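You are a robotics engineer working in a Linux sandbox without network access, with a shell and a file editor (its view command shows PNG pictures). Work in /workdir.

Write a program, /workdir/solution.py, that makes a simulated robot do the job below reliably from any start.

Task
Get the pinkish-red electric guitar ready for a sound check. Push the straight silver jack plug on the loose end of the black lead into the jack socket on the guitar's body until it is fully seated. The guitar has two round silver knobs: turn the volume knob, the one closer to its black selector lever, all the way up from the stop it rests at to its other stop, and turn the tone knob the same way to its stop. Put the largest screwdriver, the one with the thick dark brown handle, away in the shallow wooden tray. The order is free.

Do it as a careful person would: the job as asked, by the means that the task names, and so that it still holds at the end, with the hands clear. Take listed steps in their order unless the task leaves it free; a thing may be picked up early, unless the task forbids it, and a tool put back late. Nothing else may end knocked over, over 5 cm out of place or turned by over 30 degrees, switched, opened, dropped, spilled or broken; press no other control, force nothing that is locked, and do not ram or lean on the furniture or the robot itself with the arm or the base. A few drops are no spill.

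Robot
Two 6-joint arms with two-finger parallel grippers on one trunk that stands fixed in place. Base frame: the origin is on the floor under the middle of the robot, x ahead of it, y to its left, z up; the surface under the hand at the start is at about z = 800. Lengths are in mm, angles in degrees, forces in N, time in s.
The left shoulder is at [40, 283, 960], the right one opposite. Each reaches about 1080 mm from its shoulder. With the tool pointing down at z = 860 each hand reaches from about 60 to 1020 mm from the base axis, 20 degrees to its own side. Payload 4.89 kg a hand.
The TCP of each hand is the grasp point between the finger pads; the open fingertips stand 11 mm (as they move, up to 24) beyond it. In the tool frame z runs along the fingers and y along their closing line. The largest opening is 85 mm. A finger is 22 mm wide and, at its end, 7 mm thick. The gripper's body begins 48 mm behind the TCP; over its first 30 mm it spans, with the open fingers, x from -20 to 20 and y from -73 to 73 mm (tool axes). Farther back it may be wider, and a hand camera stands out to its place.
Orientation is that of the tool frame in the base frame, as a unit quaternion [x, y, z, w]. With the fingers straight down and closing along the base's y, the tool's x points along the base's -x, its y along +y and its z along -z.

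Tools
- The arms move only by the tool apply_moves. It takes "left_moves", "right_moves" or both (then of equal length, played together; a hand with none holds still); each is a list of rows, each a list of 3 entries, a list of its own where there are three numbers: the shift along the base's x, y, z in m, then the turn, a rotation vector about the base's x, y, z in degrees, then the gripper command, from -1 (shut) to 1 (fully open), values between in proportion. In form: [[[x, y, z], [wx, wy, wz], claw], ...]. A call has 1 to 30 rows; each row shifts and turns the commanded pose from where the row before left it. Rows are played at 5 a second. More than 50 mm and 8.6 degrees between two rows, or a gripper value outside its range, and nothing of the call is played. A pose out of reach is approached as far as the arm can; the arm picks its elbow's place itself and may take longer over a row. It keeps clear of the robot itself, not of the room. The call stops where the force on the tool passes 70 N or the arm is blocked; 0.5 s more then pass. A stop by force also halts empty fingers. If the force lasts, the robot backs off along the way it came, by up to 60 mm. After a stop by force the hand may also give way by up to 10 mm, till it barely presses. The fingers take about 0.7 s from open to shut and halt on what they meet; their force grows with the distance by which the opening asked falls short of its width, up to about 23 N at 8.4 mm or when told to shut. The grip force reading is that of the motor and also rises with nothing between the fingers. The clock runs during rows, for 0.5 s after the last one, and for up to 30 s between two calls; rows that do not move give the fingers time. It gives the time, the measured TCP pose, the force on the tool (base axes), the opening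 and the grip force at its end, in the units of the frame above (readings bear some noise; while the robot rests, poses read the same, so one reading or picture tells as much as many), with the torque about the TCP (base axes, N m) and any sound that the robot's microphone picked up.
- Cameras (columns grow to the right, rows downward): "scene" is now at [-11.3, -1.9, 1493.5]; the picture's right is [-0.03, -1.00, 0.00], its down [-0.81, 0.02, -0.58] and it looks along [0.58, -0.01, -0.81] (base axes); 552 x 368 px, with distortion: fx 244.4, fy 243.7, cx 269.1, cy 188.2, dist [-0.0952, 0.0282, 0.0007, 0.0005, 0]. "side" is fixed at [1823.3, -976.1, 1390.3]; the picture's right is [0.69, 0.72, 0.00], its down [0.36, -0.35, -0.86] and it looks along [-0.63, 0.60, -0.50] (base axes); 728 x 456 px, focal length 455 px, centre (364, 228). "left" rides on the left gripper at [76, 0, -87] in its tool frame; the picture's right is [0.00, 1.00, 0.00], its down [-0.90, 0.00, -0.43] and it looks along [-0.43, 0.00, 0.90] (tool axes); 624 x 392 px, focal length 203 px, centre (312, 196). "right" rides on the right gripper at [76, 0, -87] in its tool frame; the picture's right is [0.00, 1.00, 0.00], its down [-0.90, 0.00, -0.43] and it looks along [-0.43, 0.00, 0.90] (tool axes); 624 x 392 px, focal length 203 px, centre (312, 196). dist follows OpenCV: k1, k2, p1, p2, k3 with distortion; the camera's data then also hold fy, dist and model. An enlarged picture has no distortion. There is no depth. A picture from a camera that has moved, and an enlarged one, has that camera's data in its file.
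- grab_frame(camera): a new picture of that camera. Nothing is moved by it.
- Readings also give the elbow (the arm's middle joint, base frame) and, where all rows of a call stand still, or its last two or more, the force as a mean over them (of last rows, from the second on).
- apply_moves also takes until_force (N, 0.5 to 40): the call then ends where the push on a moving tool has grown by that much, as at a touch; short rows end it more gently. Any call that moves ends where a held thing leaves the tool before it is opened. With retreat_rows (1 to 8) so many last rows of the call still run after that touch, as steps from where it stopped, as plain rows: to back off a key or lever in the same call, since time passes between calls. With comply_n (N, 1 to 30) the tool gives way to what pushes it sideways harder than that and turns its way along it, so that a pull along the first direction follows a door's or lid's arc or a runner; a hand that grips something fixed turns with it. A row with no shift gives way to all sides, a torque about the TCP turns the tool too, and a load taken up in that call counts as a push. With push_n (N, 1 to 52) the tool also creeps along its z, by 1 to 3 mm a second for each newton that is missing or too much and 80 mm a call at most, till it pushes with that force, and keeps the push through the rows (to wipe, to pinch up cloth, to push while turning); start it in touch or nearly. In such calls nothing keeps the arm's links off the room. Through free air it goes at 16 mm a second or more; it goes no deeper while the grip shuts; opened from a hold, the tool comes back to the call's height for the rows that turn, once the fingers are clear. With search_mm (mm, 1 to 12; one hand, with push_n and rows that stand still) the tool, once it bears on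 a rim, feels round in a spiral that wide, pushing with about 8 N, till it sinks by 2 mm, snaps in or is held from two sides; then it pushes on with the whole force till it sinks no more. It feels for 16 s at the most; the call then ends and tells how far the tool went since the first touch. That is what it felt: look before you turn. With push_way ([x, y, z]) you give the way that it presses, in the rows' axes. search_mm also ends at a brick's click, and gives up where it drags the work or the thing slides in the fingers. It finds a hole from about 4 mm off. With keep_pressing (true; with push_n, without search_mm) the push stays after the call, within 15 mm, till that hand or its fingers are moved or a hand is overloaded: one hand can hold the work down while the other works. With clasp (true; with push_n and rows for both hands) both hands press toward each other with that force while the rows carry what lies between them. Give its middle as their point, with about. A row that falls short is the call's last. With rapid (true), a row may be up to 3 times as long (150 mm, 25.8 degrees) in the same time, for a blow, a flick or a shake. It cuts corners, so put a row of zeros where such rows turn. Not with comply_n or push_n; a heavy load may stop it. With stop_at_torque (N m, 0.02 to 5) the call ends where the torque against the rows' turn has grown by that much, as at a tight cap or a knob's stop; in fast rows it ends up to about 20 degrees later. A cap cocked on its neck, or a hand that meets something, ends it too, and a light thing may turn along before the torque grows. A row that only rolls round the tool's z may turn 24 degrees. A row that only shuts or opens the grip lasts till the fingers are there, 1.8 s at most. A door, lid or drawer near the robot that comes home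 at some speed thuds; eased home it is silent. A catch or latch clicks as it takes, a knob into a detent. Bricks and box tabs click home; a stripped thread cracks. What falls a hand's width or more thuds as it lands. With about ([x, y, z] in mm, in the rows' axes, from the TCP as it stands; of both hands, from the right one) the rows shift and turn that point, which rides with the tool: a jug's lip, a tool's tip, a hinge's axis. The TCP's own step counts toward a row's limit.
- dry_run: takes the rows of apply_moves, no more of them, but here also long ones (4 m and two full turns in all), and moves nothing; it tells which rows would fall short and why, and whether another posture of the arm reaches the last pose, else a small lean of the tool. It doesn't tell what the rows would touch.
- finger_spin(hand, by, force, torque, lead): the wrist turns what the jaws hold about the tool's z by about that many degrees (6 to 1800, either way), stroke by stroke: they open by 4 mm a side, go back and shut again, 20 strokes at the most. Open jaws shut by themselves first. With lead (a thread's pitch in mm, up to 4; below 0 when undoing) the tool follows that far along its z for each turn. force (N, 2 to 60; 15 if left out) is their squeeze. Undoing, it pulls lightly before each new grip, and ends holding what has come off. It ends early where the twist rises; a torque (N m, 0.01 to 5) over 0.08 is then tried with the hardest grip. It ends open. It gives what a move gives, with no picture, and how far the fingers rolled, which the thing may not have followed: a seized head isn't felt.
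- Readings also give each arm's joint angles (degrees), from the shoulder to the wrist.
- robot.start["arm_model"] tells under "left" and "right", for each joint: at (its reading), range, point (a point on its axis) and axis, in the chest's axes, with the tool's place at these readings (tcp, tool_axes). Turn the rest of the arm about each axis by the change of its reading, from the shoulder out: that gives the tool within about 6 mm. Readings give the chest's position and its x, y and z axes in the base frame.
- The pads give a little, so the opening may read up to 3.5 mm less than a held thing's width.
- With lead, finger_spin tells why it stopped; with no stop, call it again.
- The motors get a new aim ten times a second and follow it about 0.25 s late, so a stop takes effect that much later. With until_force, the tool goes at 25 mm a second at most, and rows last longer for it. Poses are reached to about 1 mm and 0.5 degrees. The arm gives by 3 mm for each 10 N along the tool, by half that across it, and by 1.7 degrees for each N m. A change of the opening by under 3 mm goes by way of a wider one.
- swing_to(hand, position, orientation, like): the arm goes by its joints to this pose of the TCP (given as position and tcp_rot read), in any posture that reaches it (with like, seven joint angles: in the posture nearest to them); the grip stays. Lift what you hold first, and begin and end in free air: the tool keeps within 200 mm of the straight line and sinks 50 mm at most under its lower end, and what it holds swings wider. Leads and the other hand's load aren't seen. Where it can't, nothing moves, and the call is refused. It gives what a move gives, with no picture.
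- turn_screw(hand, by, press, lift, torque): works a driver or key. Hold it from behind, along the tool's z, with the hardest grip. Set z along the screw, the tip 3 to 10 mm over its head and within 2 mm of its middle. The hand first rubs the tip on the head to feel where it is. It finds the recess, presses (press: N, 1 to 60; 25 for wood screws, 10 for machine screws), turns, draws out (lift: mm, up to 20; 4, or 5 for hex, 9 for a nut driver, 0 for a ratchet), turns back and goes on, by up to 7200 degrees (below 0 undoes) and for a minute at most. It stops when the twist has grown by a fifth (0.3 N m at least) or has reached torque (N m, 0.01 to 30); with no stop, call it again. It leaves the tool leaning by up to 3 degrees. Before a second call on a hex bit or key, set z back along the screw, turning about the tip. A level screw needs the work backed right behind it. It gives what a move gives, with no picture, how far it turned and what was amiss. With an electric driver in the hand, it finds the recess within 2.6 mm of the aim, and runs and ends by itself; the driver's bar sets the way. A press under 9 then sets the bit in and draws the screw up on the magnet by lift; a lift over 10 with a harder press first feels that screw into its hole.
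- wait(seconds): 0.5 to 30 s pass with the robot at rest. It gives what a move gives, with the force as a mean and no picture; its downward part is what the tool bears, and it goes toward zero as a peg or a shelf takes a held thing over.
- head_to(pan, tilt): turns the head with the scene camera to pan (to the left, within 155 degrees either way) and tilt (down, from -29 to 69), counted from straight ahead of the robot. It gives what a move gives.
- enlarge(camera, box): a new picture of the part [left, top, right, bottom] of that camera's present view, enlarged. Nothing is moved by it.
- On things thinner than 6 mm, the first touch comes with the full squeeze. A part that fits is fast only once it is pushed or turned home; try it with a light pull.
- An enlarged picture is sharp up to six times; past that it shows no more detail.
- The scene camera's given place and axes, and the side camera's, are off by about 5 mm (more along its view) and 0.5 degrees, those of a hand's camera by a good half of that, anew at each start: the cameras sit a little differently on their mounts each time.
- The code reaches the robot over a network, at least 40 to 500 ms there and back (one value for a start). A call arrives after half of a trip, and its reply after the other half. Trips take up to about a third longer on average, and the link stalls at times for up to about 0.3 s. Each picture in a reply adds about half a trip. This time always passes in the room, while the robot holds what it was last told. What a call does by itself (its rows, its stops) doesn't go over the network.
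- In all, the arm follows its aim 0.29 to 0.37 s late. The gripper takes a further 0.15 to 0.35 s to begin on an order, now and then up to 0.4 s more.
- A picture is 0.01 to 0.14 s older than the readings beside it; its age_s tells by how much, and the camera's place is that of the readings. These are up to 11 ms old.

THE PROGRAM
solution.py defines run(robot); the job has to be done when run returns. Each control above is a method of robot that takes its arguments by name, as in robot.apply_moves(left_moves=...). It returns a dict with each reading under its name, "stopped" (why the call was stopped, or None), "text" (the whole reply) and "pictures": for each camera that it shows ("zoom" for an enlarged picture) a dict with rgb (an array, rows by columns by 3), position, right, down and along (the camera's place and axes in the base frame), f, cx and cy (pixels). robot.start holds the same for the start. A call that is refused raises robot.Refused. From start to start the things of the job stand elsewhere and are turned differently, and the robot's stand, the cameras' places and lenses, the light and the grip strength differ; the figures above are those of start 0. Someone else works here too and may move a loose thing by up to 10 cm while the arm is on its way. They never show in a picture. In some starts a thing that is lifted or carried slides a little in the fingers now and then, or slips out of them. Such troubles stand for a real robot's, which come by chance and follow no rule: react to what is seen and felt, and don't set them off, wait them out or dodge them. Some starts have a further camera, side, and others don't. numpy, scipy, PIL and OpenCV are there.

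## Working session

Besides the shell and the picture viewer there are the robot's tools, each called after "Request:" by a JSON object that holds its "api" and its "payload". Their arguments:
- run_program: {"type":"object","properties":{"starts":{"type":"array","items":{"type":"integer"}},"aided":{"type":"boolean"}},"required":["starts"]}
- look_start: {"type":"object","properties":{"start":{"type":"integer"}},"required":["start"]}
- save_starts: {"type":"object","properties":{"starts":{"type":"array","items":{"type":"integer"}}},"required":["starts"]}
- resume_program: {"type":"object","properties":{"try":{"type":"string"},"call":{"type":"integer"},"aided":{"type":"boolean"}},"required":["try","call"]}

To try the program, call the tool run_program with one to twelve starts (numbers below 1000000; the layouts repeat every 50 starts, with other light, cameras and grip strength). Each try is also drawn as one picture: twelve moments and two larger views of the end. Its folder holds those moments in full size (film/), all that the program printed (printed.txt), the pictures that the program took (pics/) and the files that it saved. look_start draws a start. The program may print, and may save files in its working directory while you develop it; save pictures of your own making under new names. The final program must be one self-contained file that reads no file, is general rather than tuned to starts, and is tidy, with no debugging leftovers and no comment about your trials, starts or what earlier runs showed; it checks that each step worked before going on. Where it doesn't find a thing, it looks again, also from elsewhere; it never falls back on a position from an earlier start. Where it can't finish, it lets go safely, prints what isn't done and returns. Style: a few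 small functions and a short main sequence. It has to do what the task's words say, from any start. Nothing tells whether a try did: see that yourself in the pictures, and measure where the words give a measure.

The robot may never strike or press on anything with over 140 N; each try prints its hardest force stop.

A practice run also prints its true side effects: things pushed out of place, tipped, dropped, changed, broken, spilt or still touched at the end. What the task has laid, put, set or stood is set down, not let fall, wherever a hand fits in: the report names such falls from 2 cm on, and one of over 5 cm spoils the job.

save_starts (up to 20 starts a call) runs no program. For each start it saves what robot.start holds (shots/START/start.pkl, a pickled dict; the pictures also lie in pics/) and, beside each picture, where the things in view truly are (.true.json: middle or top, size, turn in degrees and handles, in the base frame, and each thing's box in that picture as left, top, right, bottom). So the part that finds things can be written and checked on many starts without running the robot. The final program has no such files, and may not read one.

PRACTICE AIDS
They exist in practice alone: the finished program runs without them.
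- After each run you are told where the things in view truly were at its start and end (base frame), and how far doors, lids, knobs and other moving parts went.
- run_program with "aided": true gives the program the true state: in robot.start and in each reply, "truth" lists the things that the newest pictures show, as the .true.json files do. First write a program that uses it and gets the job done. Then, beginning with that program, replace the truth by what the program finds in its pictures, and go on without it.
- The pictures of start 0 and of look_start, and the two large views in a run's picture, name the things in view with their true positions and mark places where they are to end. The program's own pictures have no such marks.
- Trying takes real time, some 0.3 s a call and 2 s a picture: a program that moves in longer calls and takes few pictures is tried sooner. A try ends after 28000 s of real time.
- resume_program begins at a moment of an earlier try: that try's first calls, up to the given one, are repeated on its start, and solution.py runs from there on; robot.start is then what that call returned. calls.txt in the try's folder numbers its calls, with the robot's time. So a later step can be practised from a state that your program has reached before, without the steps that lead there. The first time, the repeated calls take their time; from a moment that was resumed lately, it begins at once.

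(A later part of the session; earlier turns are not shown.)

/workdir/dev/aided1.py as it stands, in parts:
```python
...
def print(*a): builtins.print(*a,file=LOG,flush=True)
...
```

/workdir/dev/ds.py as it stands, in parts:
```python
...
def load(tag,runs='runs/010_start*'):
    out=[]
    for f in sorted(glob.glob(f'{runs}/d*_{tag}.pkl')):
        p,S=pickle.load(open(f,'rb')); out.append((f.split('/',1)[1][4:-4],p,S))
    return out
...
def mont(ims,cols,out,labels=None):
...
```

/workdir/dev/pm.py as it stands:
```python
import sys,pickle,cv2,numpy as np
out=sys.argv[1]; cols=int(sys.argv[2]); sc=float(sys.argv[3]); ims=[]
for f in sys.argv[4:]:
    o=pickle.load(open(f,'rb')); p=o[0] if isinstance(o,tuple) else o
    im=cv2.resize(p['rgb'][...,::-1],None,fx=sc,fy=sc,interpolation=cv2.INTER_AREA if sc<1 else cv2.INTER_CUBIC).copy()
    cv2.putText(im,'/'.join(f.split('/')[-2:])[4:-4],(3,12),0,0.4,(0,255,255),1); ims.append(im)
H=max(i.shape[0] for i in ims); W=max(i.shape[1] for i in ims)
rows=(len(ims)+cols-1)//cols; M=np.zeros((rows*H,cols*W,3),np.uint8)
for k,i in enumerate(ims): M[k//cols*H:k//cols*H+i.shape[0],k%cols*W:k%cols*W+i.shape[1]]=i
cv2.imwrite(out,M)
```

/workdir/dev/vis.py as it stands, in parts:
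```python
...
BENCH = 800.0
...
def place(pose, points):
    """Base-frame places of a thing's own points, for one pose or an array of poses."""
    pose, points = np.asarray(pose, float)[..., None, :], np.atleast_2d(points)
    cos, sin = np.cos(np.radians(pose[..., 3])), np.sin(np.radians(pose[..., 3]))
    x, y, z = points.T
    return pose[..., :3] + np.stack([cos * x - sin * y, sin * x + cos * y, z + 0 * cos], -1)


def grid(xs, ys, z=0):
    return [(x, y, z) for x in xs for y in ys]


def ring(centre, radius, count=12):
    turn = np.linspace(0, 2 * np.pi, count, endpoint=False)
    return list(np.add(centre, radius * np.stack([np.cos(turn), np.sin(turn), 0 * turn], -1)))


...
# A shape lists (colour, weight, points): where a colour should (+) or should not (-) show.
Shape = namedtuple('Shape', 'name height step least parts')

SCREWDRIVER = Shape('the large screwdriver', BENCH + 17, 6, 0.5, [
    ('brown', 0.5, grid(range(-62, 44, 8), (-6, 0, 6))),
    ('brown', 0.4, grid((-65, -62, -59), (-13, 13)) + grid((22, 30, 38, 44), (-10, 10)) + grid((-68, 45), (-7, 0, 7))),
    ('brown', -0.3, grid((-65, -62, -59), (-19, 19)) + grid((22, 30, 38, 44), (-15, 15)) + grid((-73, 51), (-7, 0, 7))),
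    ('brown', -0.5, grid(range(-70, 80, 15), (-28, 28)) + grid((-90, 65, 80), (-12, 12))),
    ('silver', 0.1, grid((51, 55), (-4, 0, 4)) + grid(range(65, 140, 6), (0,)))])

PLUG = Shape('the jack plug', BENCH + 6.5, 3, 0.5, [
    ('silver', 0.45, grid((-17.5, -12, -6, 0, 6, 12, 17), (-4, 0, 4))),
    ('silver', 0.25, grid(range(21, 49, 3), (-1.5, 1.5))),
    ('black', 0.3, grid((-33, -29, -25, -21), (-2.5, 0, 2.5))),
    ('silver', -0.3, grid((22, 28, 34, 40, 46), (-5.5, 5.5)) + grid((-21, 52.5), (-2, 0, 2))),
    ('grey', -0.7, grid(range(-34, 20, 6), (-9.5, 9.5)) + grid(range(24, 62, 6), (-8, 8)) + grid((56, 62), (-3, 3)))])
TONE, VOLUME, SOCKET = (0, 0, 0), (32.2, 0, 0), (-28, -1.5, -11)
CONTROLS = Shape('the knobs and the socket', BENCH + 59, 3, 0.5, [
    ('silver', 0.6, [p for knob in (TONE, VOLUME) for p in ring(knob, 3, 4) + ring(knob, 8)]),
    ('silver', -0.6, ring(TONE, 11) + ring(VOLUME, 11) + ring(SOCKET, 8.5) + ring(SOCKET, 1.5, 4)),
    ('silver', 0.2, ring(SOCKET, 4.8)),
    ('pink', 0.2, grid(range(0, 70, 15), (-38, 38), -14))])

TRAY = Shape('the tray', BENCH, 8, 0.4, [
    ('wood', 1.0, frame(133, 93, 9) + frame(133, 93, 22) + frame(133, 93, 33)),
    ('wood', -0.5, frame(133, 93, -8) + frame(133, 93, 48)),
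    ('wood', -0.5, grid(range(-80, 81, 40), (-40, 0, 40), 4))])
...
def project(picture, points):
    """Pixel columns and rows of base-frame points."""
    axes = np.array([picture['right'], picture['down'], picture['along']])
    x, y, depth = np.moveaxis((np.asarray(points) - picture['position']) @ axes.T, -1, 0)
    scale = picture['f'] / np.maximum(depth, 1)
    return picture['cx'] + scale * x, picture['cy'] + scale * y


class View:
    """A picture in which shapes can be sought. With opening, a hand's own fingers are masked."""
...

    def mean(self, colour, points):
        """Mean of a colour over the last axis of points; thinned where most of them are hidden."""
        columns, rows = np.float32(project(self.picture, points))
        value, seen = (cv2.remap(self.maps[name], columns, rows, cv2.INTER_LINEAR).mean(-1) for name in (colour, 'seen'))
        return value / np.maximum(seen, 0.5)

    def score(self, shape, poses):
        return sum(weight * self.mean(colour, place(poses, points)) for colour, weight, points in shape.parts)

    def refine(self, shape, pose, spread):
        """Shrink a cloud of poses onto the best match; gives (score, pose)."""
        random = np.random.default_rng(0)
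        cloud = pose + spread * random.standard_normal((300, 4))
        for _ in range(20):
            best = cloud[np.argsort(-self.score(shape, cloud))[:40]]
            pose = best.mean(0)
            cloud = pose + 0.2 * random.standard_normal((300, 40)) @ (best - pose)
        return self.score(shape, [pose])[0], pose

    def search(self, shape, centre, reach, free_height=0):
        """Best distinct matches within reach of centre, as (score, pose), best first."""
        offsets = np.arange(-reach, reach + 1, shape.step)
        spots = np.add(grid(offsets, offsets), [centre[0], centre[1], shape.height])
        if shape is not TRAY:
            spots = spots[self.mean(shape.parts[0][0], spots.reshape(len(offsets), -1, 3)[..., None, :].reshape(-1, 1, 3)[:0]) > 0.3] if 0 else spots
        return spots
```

```bash
cd /workdir; python3 - <<'E'
s=open('dev/vis.py').read()
i=s.index('    def mean(self')
s=s[:i]+'''    def mean(self, colour, points):
        """Mean of a colour over each row of points; thinned where most of the row is hidden."""
        means = []
        for first in range(0, len(points), 20000):
            columns, rows = np.float32(project(self.picture, points[first:first + 20000]))
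            value, seen = (cv2.remap(self.maps[name], columns, rows, cv2.INTER_LINEAR) for name in (colour, 'seen'))
            means.extend(value.mean(1) / np.maximum(seen.mean(1), 0.5))
        return np.array(means)

    def score(self, shape, poses):
        return sum(weight * self.mean(colour, place(poses, points)) for colour, weight, points in shape.parts)

    def refine(self, shape, pose, rise=0):
        """Shrink a cloud of poses onto the best match; rise is the doubt about its height."""
        random = np.random.default_rng(0)
        sight = np.append(pose[:3] - self.picture['position'], 0)
        cloud = (pose + random.standard_normal((300, 4)) * [shape.step, shape.step, 0, 5]
                 + random.standard_normal((300, 1)) * rise * sight / sight[2])
        for _ in range(20):
            best = cloud[np.argsort(-self.score(shape, cloud))[:40]]
            pose = best.mean(0)
            cloud = pose + 0.2 * random.standard_normal((300, 40)) @ (best - pose)
        return Match(self.score(shape, [pose])[0], pose)

    def search(self, shape, centre, reach, rise=0):
        """The best few distinct matches within reach of centre, best first."""
        offsets = np.arange(-reach, reach + 1, shape.step)
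        spots = np.add(grid(offsets, offsets), [centre[0], centre[1], shape.height])
        spots = spots[self.mean(shape.core, spots[:, None]) > 0.4]
        poses = [np.c_[spots, np.full(len(spots), heading)] for heading in range(0, 360, 10)]
        scores, poses = np.concatenate([self.score(shape, each) for each in poses]), np.concatenate(poses)
        matches = []
        while len(poses) and len(matches) < 4:
            pose = poses[np.argmax(scores)]
            matches.append(self.refine(shape, pose, rise))
            apart = np.hypot(*(poses - pose)[:, :2].T) > 8 * shape.step
            scores, poses = scores[apart], poses[apart]
        return sorted(matches, key=lambda match: -match.score)
'''
s=s.replace("'name height step least parts')","'name height core step least parts')\nMatch = namedtuple('Match', 'score pose')")
s=s.replace("BENCH + 17, 6,","BENCH + 17, 'brown', 6,").replace("BENCH + 6.5, 3,","BENCH + 6.5, 'silver', 3,").replace("BENCH + 59, 3,","BENCH + 59, 'silver', 3,").replace("BENCH, 8,","BENCH, 'seen', 10,")
open('dev/vis.py','w').write(s)
E
cat > dev/t4.py <<'E'
import sys,time; sys.path.insert(0,'dev')
from ds import *
from vis import *
def truth(S,sh):
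    if sh is SCREWDRIVER: t=S['large screwdriver']; return np.r_[place([*t['centre'],t['yaw']],[-42,0,0])[0],t['yaw']]
    if sh is PLUG: t=S['straight jack plug']; a=t['yaw']-90; return np.r_[place([*t['centre'],a],[-7,0,.5])[0],a]
    if sh is CONTROLS: t=S['guitar tone knob']['centre']; return np.r_[t[0],t[1],859,-30]
    t=S['parts tray']; return np.r_[t['centre'][:2],800,t['yaw']+90]
def err(p,t,sh):
    d=p-t; per=180 if sh is TRAY else 360; d[3]=(d[3]+per/2)%per-per/2; return d
if __name__=='__main__':
  T=load('tile')
  for sh in (SCREWDRIVER,PLUG,CONTROLS,TRAY):
    print(sh.name)
    for k in range(0,len(T),3):
        t0=time.time(); M=[]
        for (n,p,S),y in zip(T[k:k+3],(-300,0,330)): M+=View(p).search(sh,(700,y),360)
        M.sort(key=lambda m:-m.score); t=truth(T[k][2],sh)
        other=[m for m in M if np.hypot(*(m.pose-t)[:2])>50]
        print(f'  {n[:8]} {M[0].score:.2f}',np.round(err(M[0].pose,t,sh)),'other',f'{other[0].score:.2f}',np.round(other[0].pose),f'{time.time()-t0:.1f}s')
E
python3 dev/t4.py
```

```text
the large screwdriver
  start10/ 0.77 [25. -4.  0.  2.] other 0.46 [900.  23. 817. 236.] 1.9s
  start11/ 0.70 [7. 2. 0. 2.] other 0.58 [982.  13. 817. 137.] 3.6s
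  start12/ 0.75 [22. -9.  0.  2.] other 0.56 [870.  20. 817.  65.] 2.3s
  start13/ 0.77 [  7. -10.   0.   1.] other 0.44 [903.  36. 817. 235.] 2.2s
  start14/ 0.70 [ 5. -3.  0.  1.] other 0.42 [900.  34. 817.  69.] 3.5s
  start15/ 0.76 [-5. -4.  0.  2.] other 0.40 [ 914. -301.  817.  304.] 3.3s
  start16/ 0.71 [ 2. -4.  0.  1.] other 0.48 [750.  21. 817.  70.] 2.5s
  start17/ 0.70 [-0. -0.  0.  2.] other 0.36 [ 940. -338.  817.  118.] 1.9s
  start18/ 0.72 [22. -7.  0.  2.] other 0.40 [752. -14. 817. 343.] 1.9s
  start19/ 0.74 [2. 2. 0. 1.] other 0.46 [839.  36. 817.  60.] 1.9s
  start3/d 0.79 [26. -9.  0.  2.] other 0.40 [ 998. -209.  817.  301.] 3.5s
  start9/d 0.72 [11.  3.  0.  1.] other 0.44 [783.  37. 817. 262.] 3.4s
the jack plug
  start10/ 0.64 [15.  0.  0. -2.] other 0.41 [ 921. -367.  806.   24.] 4.4s
  start11/ 0.57 [-1.  3.  0. -2.] other 0.40 [869.  44. 806. 245.] 4.6s
  start12/ 0.62 [10. -6.  0. -2.] other 0.44 [ 913. -323.  806.   25.] 3.6s
  start13/ 0.62 [ 0. -8.  0. -2.] other 0.40 [786.   3. 806. 313.] 4.2s
  start14/ 0.67 [ 0. -4.  0. -1.] other 0.43 [ 849. -268.  806.   24.] 3.6s
  start15/ 0.78 [-5. -2.  0. -1.] other 0.46 [ 875. -304.  806.  196.] 3.2s
  start16/ 0.71 [-1. -1.  0. -1.] other 0.42 [ 802. -317.  806.   24.] 3.5s
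  start17/ 0.70 [-0.  2.  0. -1.] other 0.42 [ 796. -363.  806.   26.] 4.1s
  start18/ 0.52 [11. -6.  0. -3.] other 0.37 [827.  85. 806. 242.] 3.6s
  start19/ 0.71 [-1.  2.  0. -2.] other 0.42 [730.  16. 806. 328.] 4.0s
  start3/d 0.65 [ 16. -10.   0.  -0.] other 0.41 [ 870. -275.  806.   23.] 5.1s
  start9/d 0.47 [ 3.  2.  0. -2.] other 0.45 [817.  -0. 806. 327.] 4.4s
the knobs and the socket
  start10/ 0.62 [12.  4.  0.  1.] other 0.45 [ 384. -653.  859.  208.] 4.1s
  start11/ 0.64 [-3.  1.  0.  1.] other 0.44 [ 370. -645.  859.  210.] 2.8s
  start12/ 0.67 [11. -2.  0. -1.] other 0.45 [870.  36. 859. 142.] 3.1s
  start13/ 0.66 [-3. -9.  0.  1.] other 0.44 [833.  37. 859. 142.] 5.0s
  start14/ 0.70 [-7. -3.  0.  1.] other 0.44 [ 361. -641.  859.  208.] 4.7s
  start15/ 0.64 [-14.  -3.   0.   1.] other 0.45 [735. -21. 859.  91.] 4.4s
  start16/ 0.70 [-5. -0.  0.  0.] other 0.46 [746.  27. 859. 138.] 4.0s
  start17/ 0.68 [-6. -0.  0.  1.] other 0.45 [ 386. -657.  859.  210.] 3.2s
  start18/ 0.68 [ 9. -2.  0.  1.] other 0.45 [ 371. -646.  859.  209.] 2.6s
  start19/ 0.71 [-7. -0.  0.  1.] other 0.44 [ 369. -645.  859.  208.] 3.4s
  start3/d 0.63 [13. -4.  0.  3.] other 0.44 [ 368. -644.  859.  206.] 4.0s
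  start9/d 0.61 [-1.  2.  0. -0.] other 0.44 [ 375. -649.  859.  207.] 2.7s
the tray
  start10/ 0.87 [ 9.  3.  0. -0.] other 0.41 [338. 346. 800.  91.] 27.3s
  start11/ 0.88 [ 2. -2.  0. -0.] other 0.37 [775. 603. 800.   2.] 27.1s
  start12/ 0.92 [8. 1. 0. 0.] other 0.54 [365. 132. 800.  86.] 25.5s
  start13/ 0.85 [  3. -10.   0.  -0.] other 0.60 [384. 394. 800.   2.] 25.9s
  start14/ 0.94 [-7. -8.  0. -0.] other 0.39 [505. 678. 800.  -3.] 27.5s
  start15/ 0.96 [-13. -10.   0.   0.] other 0.42 [466. 443. 800.  85.] 26.0s
  start16/ 0.86 [-6. -2.  0.  0.] other 0.52 [376.  89. 800.  74.] 25.1s
  start17/ 0.73 [-1. -7.  0.  0.] other 0.59 [435.  70. 800. 106.] 24.6s
  start18/ 0.90 [ 9. -3.  0. -0.] other 0.69 [394. 278. 800.  11.] 23.3s
  start19/ 0.84 [-3. -5.  0.  0.] other 0.40 [349. 668. 800. 106.] 27.1s
  start3/d 0.89 [ 7. -3.  0. -0.] other 0.61 [405. 377. 800. 179.] 27.1s
  start9/d 0.96 [-2.  1.  0. -0.] other 0.38 [477. 421. 800.  -4.] 26.8s
```

```bash
cd /workdir; python3 - <<'E'
s=open('dev/vis.py').read()
s=s.replace("'name height core step least parts'","'name height core step sweep least parts'")
s=s.replace("'brown', 6, 0.5","'brown', 6, 360, 0.5").replace("'silver', 3, 0.5","'silver', 3, 360, 0.5").replace("'seen', 10, 0.4","'seen', 12, 180, 0.4")
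s=s.replace("range(0, 360, 10)","range(0, shape.sweep, 10)")
open('dev/vis.py','w').write(s)
E
cat > dev/t5.py <<'E'
import sys,time; sys.path.insert(0,'dev')
from t4 import *
for sh,tag,w in ((SCREWDRIVER,'sd',85),(SCREWDRIVER,'laid',48),(PLUG,'plug',34),(CONTROLS,'ctlz',85),(TRAY,'laid',48),(TRAY,'held',33)):
    print(sh.name,tag); L=load(tag); out=[]
    for n,p,S in L:
        t=truth(S,sh)
        if sh is TRAY and np.hypot(*(t[:2]-p['position'][:2]))>160: continue
        if sh is CONTROLS and len(out)>11: break
        M=View(p,w).search(sh,t,100,rise=6)
        other=[m for m in M if np.hypot(*(m.pose-t)[:2])>40]
        out.append(f'{n[5:7]} {M[0].score:.2f} '+','.join(f'{v:.1f}' for v in err(M[0].pose,t,sh))+(f' o{other[0].score:.2f}' if other else ''))
    for i in range(0,len(out),4): print('   '+' | '.join(out[i:i+4]))
E
time python3 dev/t5.py
```

```text
the large screwdriver sd
   10 0.87 6.3,1.6,-11.6,-0.6 o0.22 | 10 0.81 0.7,3.5,-3.3,-0.0 | 11 0.84 1.1,2.8,-6.4,-1.5 o0.20 | 12 0.84 8.3,2.4,-14.4,-0.7 o0.22
   13 0.89 5.6,3.6,-15.1,-1.0 o0.24 | 13 0.90 1.0,-4.2,-10.7,-0.7 | 14 0.86 5.3,3.5,-14.0,-0.7 o0.23 | 14 0.88 -0.9,4.2,-2.7,0.1
   15 0.85 2.7,0.2,-2.7,-1.0 o0.23 | 15 0.84 1.6,4.3,-13.7,-0.8 | 16 0.87 3.0,2.2,-5.0,-0.3 o0.30 | 17 0.83 6.8,0.2,-6.0,-1.3 o0.25
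   18 0.78 1.8,2.4,0.8,-1.5 o0.76 | 19 0.87 1.1,0.1,-3.2,-1.4 o0.23 | 19 0.83 -5.2,4.1,-7.8,-1.2 | 3/ 0.85 3.2,2.6,-6.1,-1.3 o0.24
   3/ 0.83 5.4,4.6,-6.3,-0.6 | 9/ 0.80 7.4,3.7,-14.9,-0.9 | 9/ 0.81 7.7,1.8,-16.4,0.7 | 9/ 0.76 4.9,5.7,-11.8,-0.7 o0.40
   9/ 0.79 4.7,4.4,-10.0,-0.2
the large screwdriver laid
   10 0.85 3.3,5.9,-17.4,-0.1 | 10 0.79 4.0,-4.2,-10.1,-2.0 | 11 0.78 4.0,2.6,-16.3,-1.6 | 12 0.74 1.7,8.0,-16.5,-1.7
   13 0.84 1.7,5.8,-14.4,-0.9 | 13 0.87 -1.3,-2.2,-12.2,-1.1 | 14 0.85 1.3,5.7,-15.0,-0.4 | 14 0.75 2.4,-6.5,-6.7,-0.7 o0.58
   15 0.83 1.6,0.5,-7.2,-0.6 | 15 0.79 1.9,-4.9,-18.6,-0.7 | 16 0.80 -0.0,2.3,-1.6,-0.7 | 17 0.79 0.8,7.1,-16.4,-1.0
   18 0.73 -0.3,4.4,-6.0,-3.0 | 19 0.84 0.7,0.9,-4.9,-0.7 | 19 0.75 6.8,-0.1,-7.0,-1.9 o0.08 | 3/ 0.82 1.6,5.0,-12.2,-1.0
   3/ 0.84 9.7,-1.1,-17.1,-0.1 | 9/ 0.76 4.1,9.8,-19.3,-1.0 | 9/ 0.75 5.7,0.3,-12.3,-1.1
the jack plug plug
   10 0.85 5.3,-1.1,-15.4,-0.0 | 11 0.83 0.5,2.0,-11.5,-0.5 | 12 0.74 3.7,-1.2,-8.4,-0.9 | 13 0.79 3.5,1.5,-13.2,-0.2
   14 0.77 2.9,1.8,-10.5,-0.3 | 15 0.85 -0.1,-1.0,-0.5,-0.4 | 16 0.79 0.0,1.0,-4.3,0.0 | 17 0.86 5.2,-2.5,-8.8,-0.3
   18 0.79 1.6,0.2,-7.4,-0.1 | 19 0.84 -0.2,-0.4,-6.2,-0.0 | 3/ 0.82 2.5,0.9,-6.3,-0.4 | 9/ 0.76 6.4,-0.8,-20.7,0.6
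the knobs and the socket ctlz
   10 0.77 -7.3,6.4,-15.4,1.9 o0.55 | 10 0.74 0.2,-1.9,-4.7,0.4 o0.62 | 11 0.75 -4.3,1.7,-12.7,0.5 o0.63 | 11 0.71 -2.1,1.4,-0.7,-0.8 o0.65
   12 0.77 -2.9,4.5,-6.3,0.6 o0.70 | 12 0.80 -0.3,-1.8,-2.6,0.1 o0.63 | 13 0.76 -5.5,3.6,-12.3,0.2 o0.68 | 13 0.80 -0.6,0.6,-1.6,-0.1 o0.63
   14 0.75 -4.0,1.4,-8.4,1.1 o0.61 | 14 0.79 -0.2,1.0,-0.9,-0.4 o0.64 | 15 0.78 -0.4,2.4,-5.3,1.6 o0.69 | 15 0.73 -1.8,1.3,5.2,1.8 o0.61
the tray laid
   10 0.82 0.7,-0.9,-2.3,-0.4 o0.52 | 11 0.82 0.8,0.4,-3.7,-0.2 o0.59 | 12 0.69 3.3,4.2,-5.9,0.6 o0.47 | 13 0.79 -3.6,-4.5,-3.1,-0.1 o0.60
   14 0.80 1.2,-2.5,1.3,-0.3 o0.54 | 15 0.80 -1.2,-2.1,-8.2,-0.2 o0.25 | 16 0.75 -0.4,-0.2,4.5,0.0 o0.58 | 17 0.73 2.9,3.3,-2.4,0.2 o0.50
   18 0.82 0.4,-0.0,4.0,0.0 o0.57 | 19 0.83 3.6,1.8,0.4,0.4 o0.46 | 3/ 0.83 5.7,-4.1,-8.1,0.2 o0.53 | 9/ 0.80 2.1,-2.1,-5.0,-0.3 o0.54
the tray held
   10 0.83 1.8,-0.2,0.1,-0.2 o0.33 | 11 0.84 0.1,0.7,-2.5,-0.2 o0.53 | 12 0.67 1.2,4.1,-2.1,0.7 o0.51 | 13 0.83 -4.1,-2.5,-0.3,-0.4 o0.55
   14 0.80 1.2,-2.3,6.3,-0.4 o0.52 | 15 0.83 -3.3,-1.3,-7.0,-0.2 o0.62 | 16 0.72 -2.7,-0.1,7.3,0.0 o0.58 | 17 0.76 1.1,2.4,-0.3,0.7 o0.58
   18 0.80 0.3,-0.3,7.8,-0.1 o0.51 | 19 0.83 1.5,1.3,1.3,0.4 o0.62 | 3/ 0.79 5.3,-2.2,-5.1,0.3 o0.56 | 9/ 0.82 2.8,-1.6,0.5,-0.2 o0.54
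real	1m16.015s
user	1m14.638s
sys	0m1.153s
```

```bash
cd /workdir; cat > dev/t6.py <<'E'
import sys,time; sys.path.insert(0,'dev')
from t4 import *
ims=[]
def avg(sh,tag,w,names,size,res,shift,n=14,dz=0):
    acc={k:[] for k in names}
    for nm,p,S in load(tag)[:n]:
        v=View(p,w); t=truth(S,sh); m=v.refine(sh,t); m=v.refine(sh,m.pose)
        c=place(m.pose,[shift,0,dz])[0]
        for k in names: acc[k].append(top(p,c,m.pose[3],size,res,v.maps[k]))
    return {k:np.mean(a,0) for k,a in acc.items()}
A=avg(SCREWDRIVER,'sd',85,['brown','silver'],(260,60),0.25,42,21)
x=np.arange(-130,130,.25)+42; y=np.arange(-30,30,.25)
def cross(xs,v,l=None):
    l=l or v.max()/2; i=np.where((v[:-1]-l)*(v[1:]-l)<0)[0]; return np.round(xs[i],1)
print('sd axial',cross(x,A['brown'][100:140].mean(0)))
for s in(-66,-63,-60,-57,-40,20,26,32,38,44): print(s,cross(y,A['brown'][:,int((s+88)*4)]),end='; ')
print()
ims+=list(A.values())
A=avg(PLUG,'plug',34,['silver','black','grey'],(130,30),0.125,7)
x=np.arange(-65,65,.125)+7; y=np.arange(-15,15,.125)
print('plug axial',cross(x,A['silver'][108:132].mean(0)))
for s in(-30,-22,-10,10,25,35,45): print(s,cross(y,A['grey'][:,int((s+58)*8)]),end='; ')
print()
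ims+=list(A.values())
A=avg(CONTROLS,'ctlz',85,['silver'],(130,30),0.125,0,24); ims+=list(A.values())
x=np.arange(-65,65,.125); print('ctl',cross(x,A['silver'][116:124].mean(0)),cross(y,A['silver'][:,520]))
A=avg(CONTROLS,'ctlz',85,['silver'],(130,30),0.125,0,24,-11); ims+=list(A.values())
print('nut',cross(x,A['silver'][128:136].mean(0)),cross(y,A['silver'][:,296]))
mont(ims,1,'dev/m.png')
E
python3 dev/t6.py
```

```text
sd axial [-68.8  45.8]
-66 [-10.  12.]; -63 [-10.5  13.5]; -60 [-10.2  14.5]; -57 [-10.   13.8]; -40 [-9.8  7.8]; 20 [-8.8  9. ]; 26 [-8.8 10.5]; 32 [-8.8 10.8]; 38 [-9.2 11.2]; 44 [-11.8  11.8]; 
plug axial [-19.6  48.4]
-30 [-2.9  2.5]; -22 [-3.5  3. ]; -10 [-4.8  4.6]; 10 [-4.8  4.5]; 25 [-2.4  2.1]; 35 [-2.5  2. ]; 45 [-2.   1.9]; 
ctl [-25.9  -7.6   8.2  24.9  40.2] [-9.   5.6]
nut [-33.6 -30.9 -24.8 -22.1 -10.6  -6.2  -4.8   5.5  25.   41.2] [-5.  -1.9  4.4  7.5]
```

View /workdir/dev/m.png

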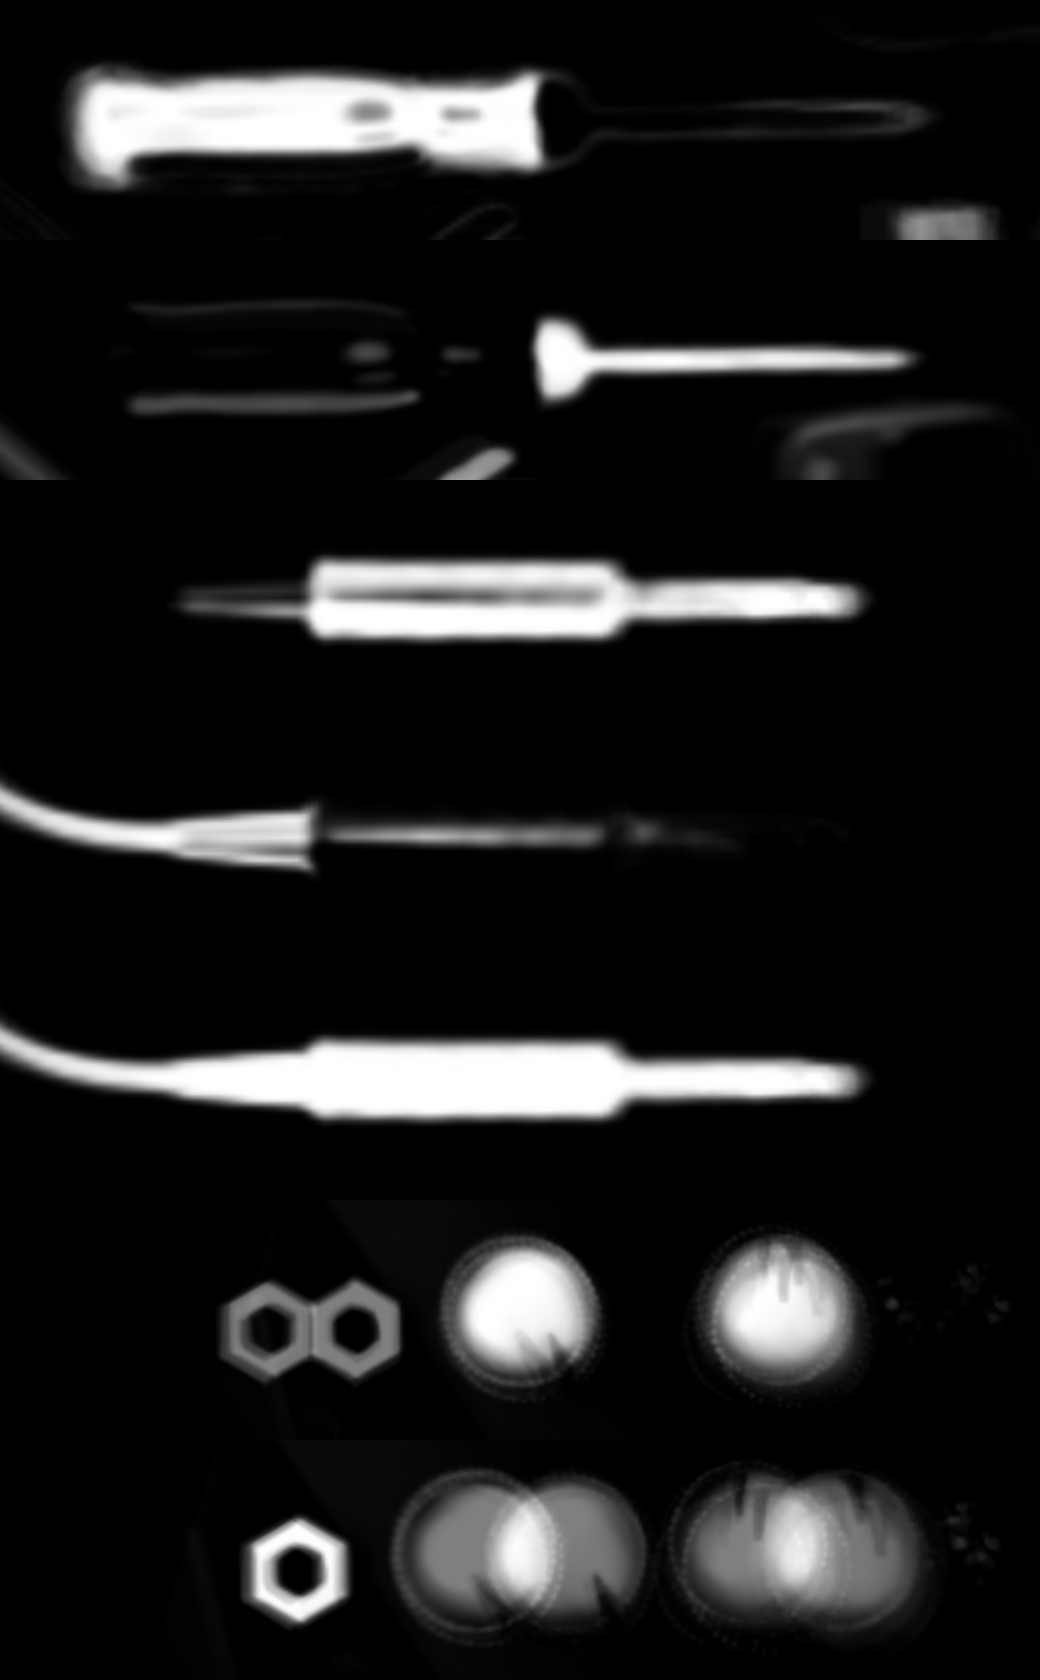

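```bash
cd /workdir; python3 - <<'E'
s=open('dev/vis.py').read()
i=s.index('SCREWDRIVER = Shape'); j=s.index('TRAY = Shape')
s=s[:i]+'''SCREWDRIVER = Shape('the large screwdriver', BENCH + 17, 'brown', 5, 360, 0.5, [
    ('brown', 0.5, grid(range(-62, 44, 8), (-6, 0, 6))),
    ('brown', 0.2, grid((-68, -66, 44, 46), (-4, 0, 4))),
    ('brown', -0.2, grid((-72, -70, 48, 50), (-4, 0, 4))),
    ('brown', -0.5, grid(range(-70, 80, 15), (-26, 26)) + grid((-90, 65, 80), (-12, 12))),
    ('silver', 0.3, grid((49, 53), (-6, 0, 6)) + grid(range(62, 130, 8), (-1, 1))),
    ('silver', -0.3, grid(range(64, 130, 8), (-4.5, 4.5)))])

PLUG = Shape('the jack plug', BENCH + 6.5, 'silver', 3, 360, 0.5, [
    ('silver', 0.3, grid(range(-15, 16, 6), (-3.5, 0, 3.5))),
    ('silver', 0.2, grid(range(21, 48, 3), (-1, 1))),
    ('black', 0.3, grid((-38, -34, -30, -26, -22), (-1.5, 1.5))),
    ('silver', 0.2, grid((-18.3, -17), (-3, 3)) + grid((46.5, 48), (-0.5, 0.5))),
    ('silver', -0.2, grid((-21, -19.7), (-3, 3)) + grid((49.5, 51), (-0.5, 0.5))),
    ('grey', -0.7, grid(range(-34, 20, 6), (-8, 8)) + grid(range(24, 62, 6), (-6, 6)) + grid((56, 62), (-2, 2)))])

TONE, VOLUME, SOCKET = (0, 0, 0), (32.2, 0, 0), (-28, -1.2, -11)
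CONTROLS = Shape('the knobs and the socket', BENCH + 59, 'silver', 3, 360, 0.5, [
    ('silver', 0.4, ring(TONE, 5) + ring(VOLUME, 5)),
    ('silver', -0.4, ring(TONE, 12) + ring(VOLUME, 12)),
    ('light', 0.4, ring(TONE, 9, 24) + ring(VOLUME, 9, 24)),
    ('light', -0.4, ring(TONE, 10, 24) + ring(VOLUME, 10, 24)),
    ('silver', 0.3, ring(SOCKET, 3.9) + ring(SOCKET, 5.5)),
    ('silver', -0.3, ring(SOCKET, 2.6) + ring(SOCKET, 7.2)),
    ('pink', 0.2, grid(range(0, 70, 15), (-38, 38), -14))])

'''+s[j:]
open('dev/vis.py','w').write(s)
s=open('dev/t5.py').read()
s=s.replace(",(TRAY,'laid',48),(TRAY,'held',33)","").replace("len(out)>11","len(out)>23")
open('dev/t5.py','w').write(s)
s=open('dev/t4.py').read()
s=s.replace("(SCREWDRIVER,PLUG,CONTROLS,TRAY):","(SCREWDRIVER,PLUG,CONTROLS):").replace("print(f'  {n[:8]} {M[0].score:.2f}',np.round(err(M[0].pose,t,sh)),'other',f'{other[0].score:.2f}',np.round(other[0].pose),f'{time.time()-t0:.1f}s')","print(f'{M[0].score:.2f}/{other[0].score:.2f}',int(np.hypot(*err(M[0].pose,t,sh)[:2])),end=' | ')")
open('dev/t4.py','w').write(s)
E
python3 dev/t4.py > dev/o4.txt & python3 dev/t5.py; wait; cat dev/o4.txt
```

```text
the large screwdriver sd
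   10 0.91 5.1,1.4,-8.1,-0.1 o0.20 | 10 0.89 -0.7,0.7,1.2,-0.3 | 11 0.92 -0.6,2.4,-3.8,-1.4 | 12 0.90 4.0,1.9,-6.7,-0.8 o-0.02
   13 0.91 2.6,3.0,-5.3,-1.0 o0.18 | 13 0.93 0.3,-5.0,-4.9,-0.8 | 14 0.90 2.2,3.4,-6.9,-1.1 o0.18 | 14 0.90 -1.3,3.6,1.1,0.1
   15 0.90 0.3,-1.7,3.1,-0.3 o0.18 | 15 0.94 -0.3,1.8,-7.7,-0.3 | 16 0.89 -1.3,1.7,5.7,-1.0 o0.23 | 17 0.90 5.4,0.1,-3.2,-1.0 o0.30
   18 0.87 -1.5,0.8,8.2,-1.5 o0.16 | 19 0.90 -0.5,-0.2,1.6,-0.9 o0.20 | 19 0.92 -6.3,2.0,-1.9,-1.1 | 3/ 0.93 1.3,2.4,-0.7,-1.0 o0.16
   3/ 0.85 4.9,3.7,-5.8,-0.6 | 9/ 0.89 5.5,3.3,-10.8,-0.9 o0.21 | 9/ 0.90 6.1,-0.0,-9.6,1.1 o0.21 | 9/ 0.90 3.3,2.9,-5.9,-1.0 o0.26
   9/ 0.95 3.1,1.6,-4.4,-0.3
the large screwdriver laid
   10 0.91 2.4,4.3,-7.8,-0.3 | 10 0.89 3.2,-1.1,-1.5,-1.4 | 11 0.91 1.0,2.5,-8.1,-1.6 | 12 0.86 1.6,7.3,-13.8,-1.7
   13 0.89 0.3,5.6,-9.4,-1.4 | 13 0.91 -3.5,-2.9,-9.1,-1.3 | 14 0.84 0.4,5.0,-9.3,-0.4 | 14 0.78 3.2,-3.4,-0.8,-1.3
   15 0.93 0.9,-0.7,1.5,-0.5 | 15 0.73 1.4,1.1,-2.7,-0.3 | 16 0.86 -0.1,1.2,0.8,-0.9 | 17 0.84 1.5,4.1,-5.8,-1.4
   18 0.77 -1.0,1.0,2.9,-0.9 o0.62 | 19 0.93 -0.5,-1.0,1.3,-1.5 | 19 0.90 5.9,1.8,-3.7,-1.5 o0.07 | 3/ 0.86 -0.2,2.8,-2.6,-1.0
   3/ 0.92 7.2,-2.6,-9.1,-0.1 | 9/ 0.92 2.5,6.8,-14.0,-1.3 | 9/ 0.87 3.8,0.4,-9.8,-1.3
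the jack plug plug
   10 0.89 2.8,-0.6,-6.4,0.5 | 11 0.87 -1.6,2.1,-1.7,-0.5 | 12 0.81 1.8,-1.0,-0.8,-0.0 | 13 0.84 1.2,1.1,-3.4,-1.0
   14 0.81 0.9,1.4,-1.4,-1.0 | 15 0.84 -1.6,-0.7,3.7,0.3 | 16 0.85 -2.7,1.2,6.9,0.1 | 17 0.87 3.1,-2.2,0.3,-0.4
   18 0.82 -0.6,0.4,2.5,-0.3 | 19 0.86 -2.5,-0.3,4.0,-0.4 | 3/ 0.86 -0.0,0.5,2.5,-0.7 | 9/ 0.79 3.7,-0.7,-10.8,0.3
the knobs and the socket ctlz
   10 1.10 -3.4,3.4,-6.6,1.2 o0.52 | 10 1.19 0.6,-1.2,-4.0,1.2 o0.51 | 11 1.05 -0.1,-1.2,-2.7,0.6 o0.61 | 11 1.13 -1.8,2.5,0.5,0.6 o0.64
   12 1.04 -0.9,3.6,-4.1,1.1 o0.60 | 12 1.15 -0.6,-0.5,-0.2,1.0 o0.60 | 13 1.03 -1.8,1.0,-3.5,1.0 o0.57 | 13 1.15 -0.3,1.5,-0.3,0.8 o0.54
   14 1.06 -1.0,-0.0,-2.9,0.8 o0.57 | 14 1.19 0.2,2.0,0.0,0.7 o0.59 | 15 1.10 3.0,-0.3,3.7,1.0 o0.63 | 15 1.21 -2.5,1.2,6.4,1.0 o0.64
   16 1.03 1.2,-0.8,6.2,1.1 o0.61 | 16 1.16 -2.9,2.7,8.9,1.0 o0.73 | 17 1.08 0.2,2.6,-1.4,0.9 o0.64 | 17 1.17 0.3,-2.5,2.1,0.6 o0.67
   18 1.11 0.1,-1.2,4.2,0.7 o0.64 | 18 1.16 -1.5,0.8,6.5,0.6 o0.65 | 19 1.07 2.9,-0.3,3.4,0.9 o0.62 | 19 1.16 -3.6,2.0,6.5,0.9 o0.54
   3/ 1.07 -1.0,0.0,1.1,1.0 o0.58 | 3/ 1.20 -0.9,1.6,4.2,0.7 o0.72 | 9/ 1.03 -4.8,1.7,-9.2,1.0 o0.59 | 9/ 1.08 2.3,-2.2,-7.0,0.9 o0.51
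the large screwdriver
0.71/0.38 26 | 0.65/0.49 2 | 0.66/0.46 21 | 0.69/0.38 11 | 0.63/0.34 4 | 0.69/0.34 7 | 0.64/0.42 6 | 0.64/0.30 1 | 0.67/0.35 21 | 0.67/0.32 1 | 0.70/0.32 27 | 0.68/0.37 10 | the jack plug
0.64/0.42 14 | 0.60/0.41 4 | 0.63/0.50 10 | 0.64/0.38 7 | 0.71/0.42 3 | 0.79/0.45 5 | 0.71/0.41 1 | 0.72/0.43 2 | 0.55/0.39 11 | 0.73/0.43 3 | 0.67/0.38 17 | 0.51/0.49 3 | the knobs and the socket
0.73/0.38 12 | 0.75/0.45 3 | 0.73/0.44 10 | 0.76/0.43 9 | 0.79/0.43 7 | 0.80/0.44 14 | 0.77/0.47 5 | 0.79/0.39 7 | 0.78/0.41 9 | 0.81/0.44 7 | 0.77/0.42 12 | 0.70/0.43 3 | 
```

```bash
cd /workdir; python3 dev/pm.py dev/m.png 3 0.85 runs/010_start9/d2[567]*.pkl runs/010_start10/d{19,20,21}*.pkl runs/010_start16/d{15,16,17}*.pkl; tail -42 runs/010_start9/log.txt | grep -v '^left\|^right\|^clock\|^chest\|^head' | cut -c1-150
```

```text
l go  t 78.7 [508.9, 67.6, 900.4] [38.0, -0.0] Fz -0.9 w 33.2 43.6 | plug:[602, -300, 806]/-90/90 sd:[543, 95, 891]/39/13 tray:[577, 416, 820]/-93/0 g
l go  t 81.0 [524.3, 239.9, 900.7] [18.0, 0.0] Fz -1.1 w 33.2 44.2 | plug:[602, -300, 806]/-90/90 sd:[565, 254, 892]/18/12 tray:[577, 416, 820]/-93/0 
l go  t 83.4 [536.2, 419.7, 902.6] [-3.0, 0.0] Fz -1.4 w 33.2 43.8 | plug:[602, -300, 806]/-90/90 sd:[580, 418, 893]/-2/12 tray:[577, 416, 820]/-93/0 
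l go  t 84.4 [534.5, 417.7, 898.9] [-3.0, 0.0] Fz -1.6 w 33.2 43.9 | plug:[602, -300, 806]/-90/90 sd:[578, 416, 890]/-2/13 tray:[577, 416, 820]/-93/0 
l go  t 88.1 [534.1, 416.8, 829.6] [-3.0, -0.0] Fz 0.1 w 33.2 43.8 | plug:[602, -300, 806]/-90/90 sd:[577, 415, 820]/-2/13 tray:[577, 416, 820]/-93/0 
l gri t 89.5 [534.0, 416.8, 829.6] [-3.0, -0.0] Fz -0.4 w 48.4 0.0 | plug:[602, -300, 806]/-90/90 sd:[577, 415, 821]/-2/13 tray:[577, 416, 820]/-93/0 
l go  t 92.0 [535.4, 419.7, 990.7] [-3.0, 0.0] Fz 0.1 w 48.4 0.0 | plug:[602, -300, 806]/-90/90 sd:[577, 415, 821]/-2/13 tray:[577, 416, 820]/-93/0 gt
l go  t 94.2 [449.4, 601.5, 1100.6] [-0.0, 0.0] Fz -0.1 w 48.4 0.0 | plug:[602, -300, 806]/-90/90 sd:[577, 415, 821]/-2/13 tray:[577, 416, 820]/-93/0 
r go  t 98.8 [719.1, 18.3, 929.4] [150.0, 0.0] Fz -0.7 w 85.0 0.1 | plug:[602, -300, 806]/-90/90 sd:[577, 415, 821]/-2/13 tray:[577, 416, 820]/-93/0 g
r go  t 104.3 [719.3, 14.3, 930.4] [-30.0, -0.0] Fz 0.2 w 85.0 0.0 | plug:[602, -300, 806]/-90/90 sd:[577, 415, 821]/-2/13 tray:[577, 416, 820]/-93/0 
r go  t 107.0 [654.3, -300.7, 897.7] [0.0, -0.0] Fz 0.0 w 33.8 0.1 | plug:[602, -300, 806]/-90/90 sd:[577, 415, 821]/-2/13 tray:[577, 416, 820]/-93/0 
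r go  t 109.0 [614.9, -299.3, 906.1] [0.0, 45.0] Fz 0.6 w 33.8 0.1 | plug:[602, -300, 806]/-90/90 sd:[577, 415, 821]/-2/13 tray:[577, 416, 820]/-93/0 
r go  t 110.3 [618.9, -298.7, 842.9] [-0.0, 46.0] Fz -0.3 w 33.8 0.0 | plug:[602, -300, 806]/-90/90 sd:[577, 415, 821]/-2/13 tray:[577, 416, 820]/-93/
r go  t 111.4 [619.9, -299.8, 844.1] [-0.0, 45.0] Fz 0.2 w 33.8 0.1 | plug:[602, -300, 806]/-90/90 sd:[577, 415, 821]/-2/13 tray:[577, 416, 820]/-93/0
r go  t 113.5 [618.2, -299.9, 824.2] [0.0, 45.0] Fz 1.2 w 34.4 0.6 | plug:[602, -300, 806]/-90/90 sd:[577, 415, 821]/-2/13 tray:[577, 416, 820]/-93/0 
r go  t 114.4 [619.3, -299.8, 825.4] [0.0, 45.0] Fz -0.7 w 34.2 0.0 | plug:[602, -300, 806]/-90/90 sd:[577, 415, 821]/-2/13 tray:[577, 416, 820]/-93/0
r gri t 116.0 [619.3, -299.9, 825.3] [0.0, 45.0] Fz -0.6 w 12.7 44.2 | plug:[602, -300, 807]/-90/90 sd:[577, 415, 821]/-2/13 tray:[577, 416, 820]/-93/
r go  t 117.6 [619.7, -301.1, 886.6] [0.0, 45.0] Fz -0.4 w 12.7 44.1 | plug:[602, -301, 868]/-90/90 sd:[577, 415, 821]/-2/13 tray:[577, 416, 820]/-93/
r go  t 120.1 [619.6, -298.8, 1021.9] [0.0, -0.0] Fz -0.5 w 12.7 43.7 | plug:[620, -299, 997]/-87/46 sd:[577, 415, 821]/-2/13 tray:[577, 416, 820]/-93
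r go  t 124.2 [678.3, 28.6, 1018.0] [-1.0, -45.0] Fz -0.5 w 12.7 43.5 | plug:[696, 29, 1001]/-81/5 sd:[577, 415, 821]/-2/13 tray:[577, 416, 820]/-93/0
r go  t 126.2 [675.8, 28.0, 916.4] [0.0, -45.0] Fz -0.3 w 12.7 43.5 | plug:[693, 28, 899]/-80/5 sd:[577, 415, 821]/-2/13 tray:[577, 416, 820]/-93/0 gt
l go  t 129.6 [696.4, 199.4, 978.6] [-90.0, -30.0] Fz 0.1 w 85.1 0.1 | plug:[694, 28, 899]/-80/5 sd:[577, 415, 821]/-2/13 tray:[577, 416, 820]/-93/0 g
r go  t 130.8 [676.9, 31.3, 910.7] [0.0, -45.0] Fz 0.0 w 12.7 43.2 | plug:[695, 31, 893]/-80/5 sd:[577, 415, 821]/-2/13 tray:[577, 416, 820]/-93/0 gtr
r src t 148.5 [678.7, 36.8, 897.6] [0.0, -45.0] Fz 5.8 w 12.4 43.6 | plug:[694, 37, 882]/-76/27 sd:[577, 415, 821]/-2/13 tray:[577, 416, 820]/-93/0 gt
r gri t 150.2 [678.9, 36.8, 897.7] [0.0, -45.0] Fz -0.2 w 21.3 0.1 | plug:[716, 75, 849]/-124/90 sd:[577, 415, 821]/-2/13 tray:[577, 416, 820]/-93/0 g
r go  t 151.7 [684.6, 29.4, 920.7] [-0.0, -45.0] Fz -0.2 w 21.3 0.0 | plug:[716, 75, 849]/-124/90 sd:[577, 415, 821]/-2/13 tray:[577, 416, 820]/-93/0 
r gri t 153.2 [684.6, 29.3, 920.8] [-0.0, -45.0] Fz 0.1 w 0.1 32.3 | plug:[716, 75, 849]/-124/90 sd:[577, 415, 821]/-2/13 tray:[577, 416, 820]/-93/0 g
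r go  t 156.3 [686.1, 29.7, 885.5] [0.0, -45.0] Fz 0.9 w 0.1 31.7 | plug:[716, 75, 849]/-124/90 sd:[577, 415, 821]/-2/13 tray:[577, 416, 820]/-93/0 gt
r gri t 157.7 [686.1, 29.7, 885.5] [0.0, -45.0] Fz 0.0 w 25.8 0.1 | plug:[716, 75, 849]/-124/90 sd:[577, 415, 821]/-2/13 tray:[577, 416, 820]/-93/0 gt
r go  t 158.8 [645.6, 30.3, 927.8] [0.0, -45.0] Fz -0.4 w 25.8 0.0 | plug:[716, 75, 849]/-124/90 sd:[577, 415, 821]/-2/13 tray:[577, 416, 820]/-93/0 g
```

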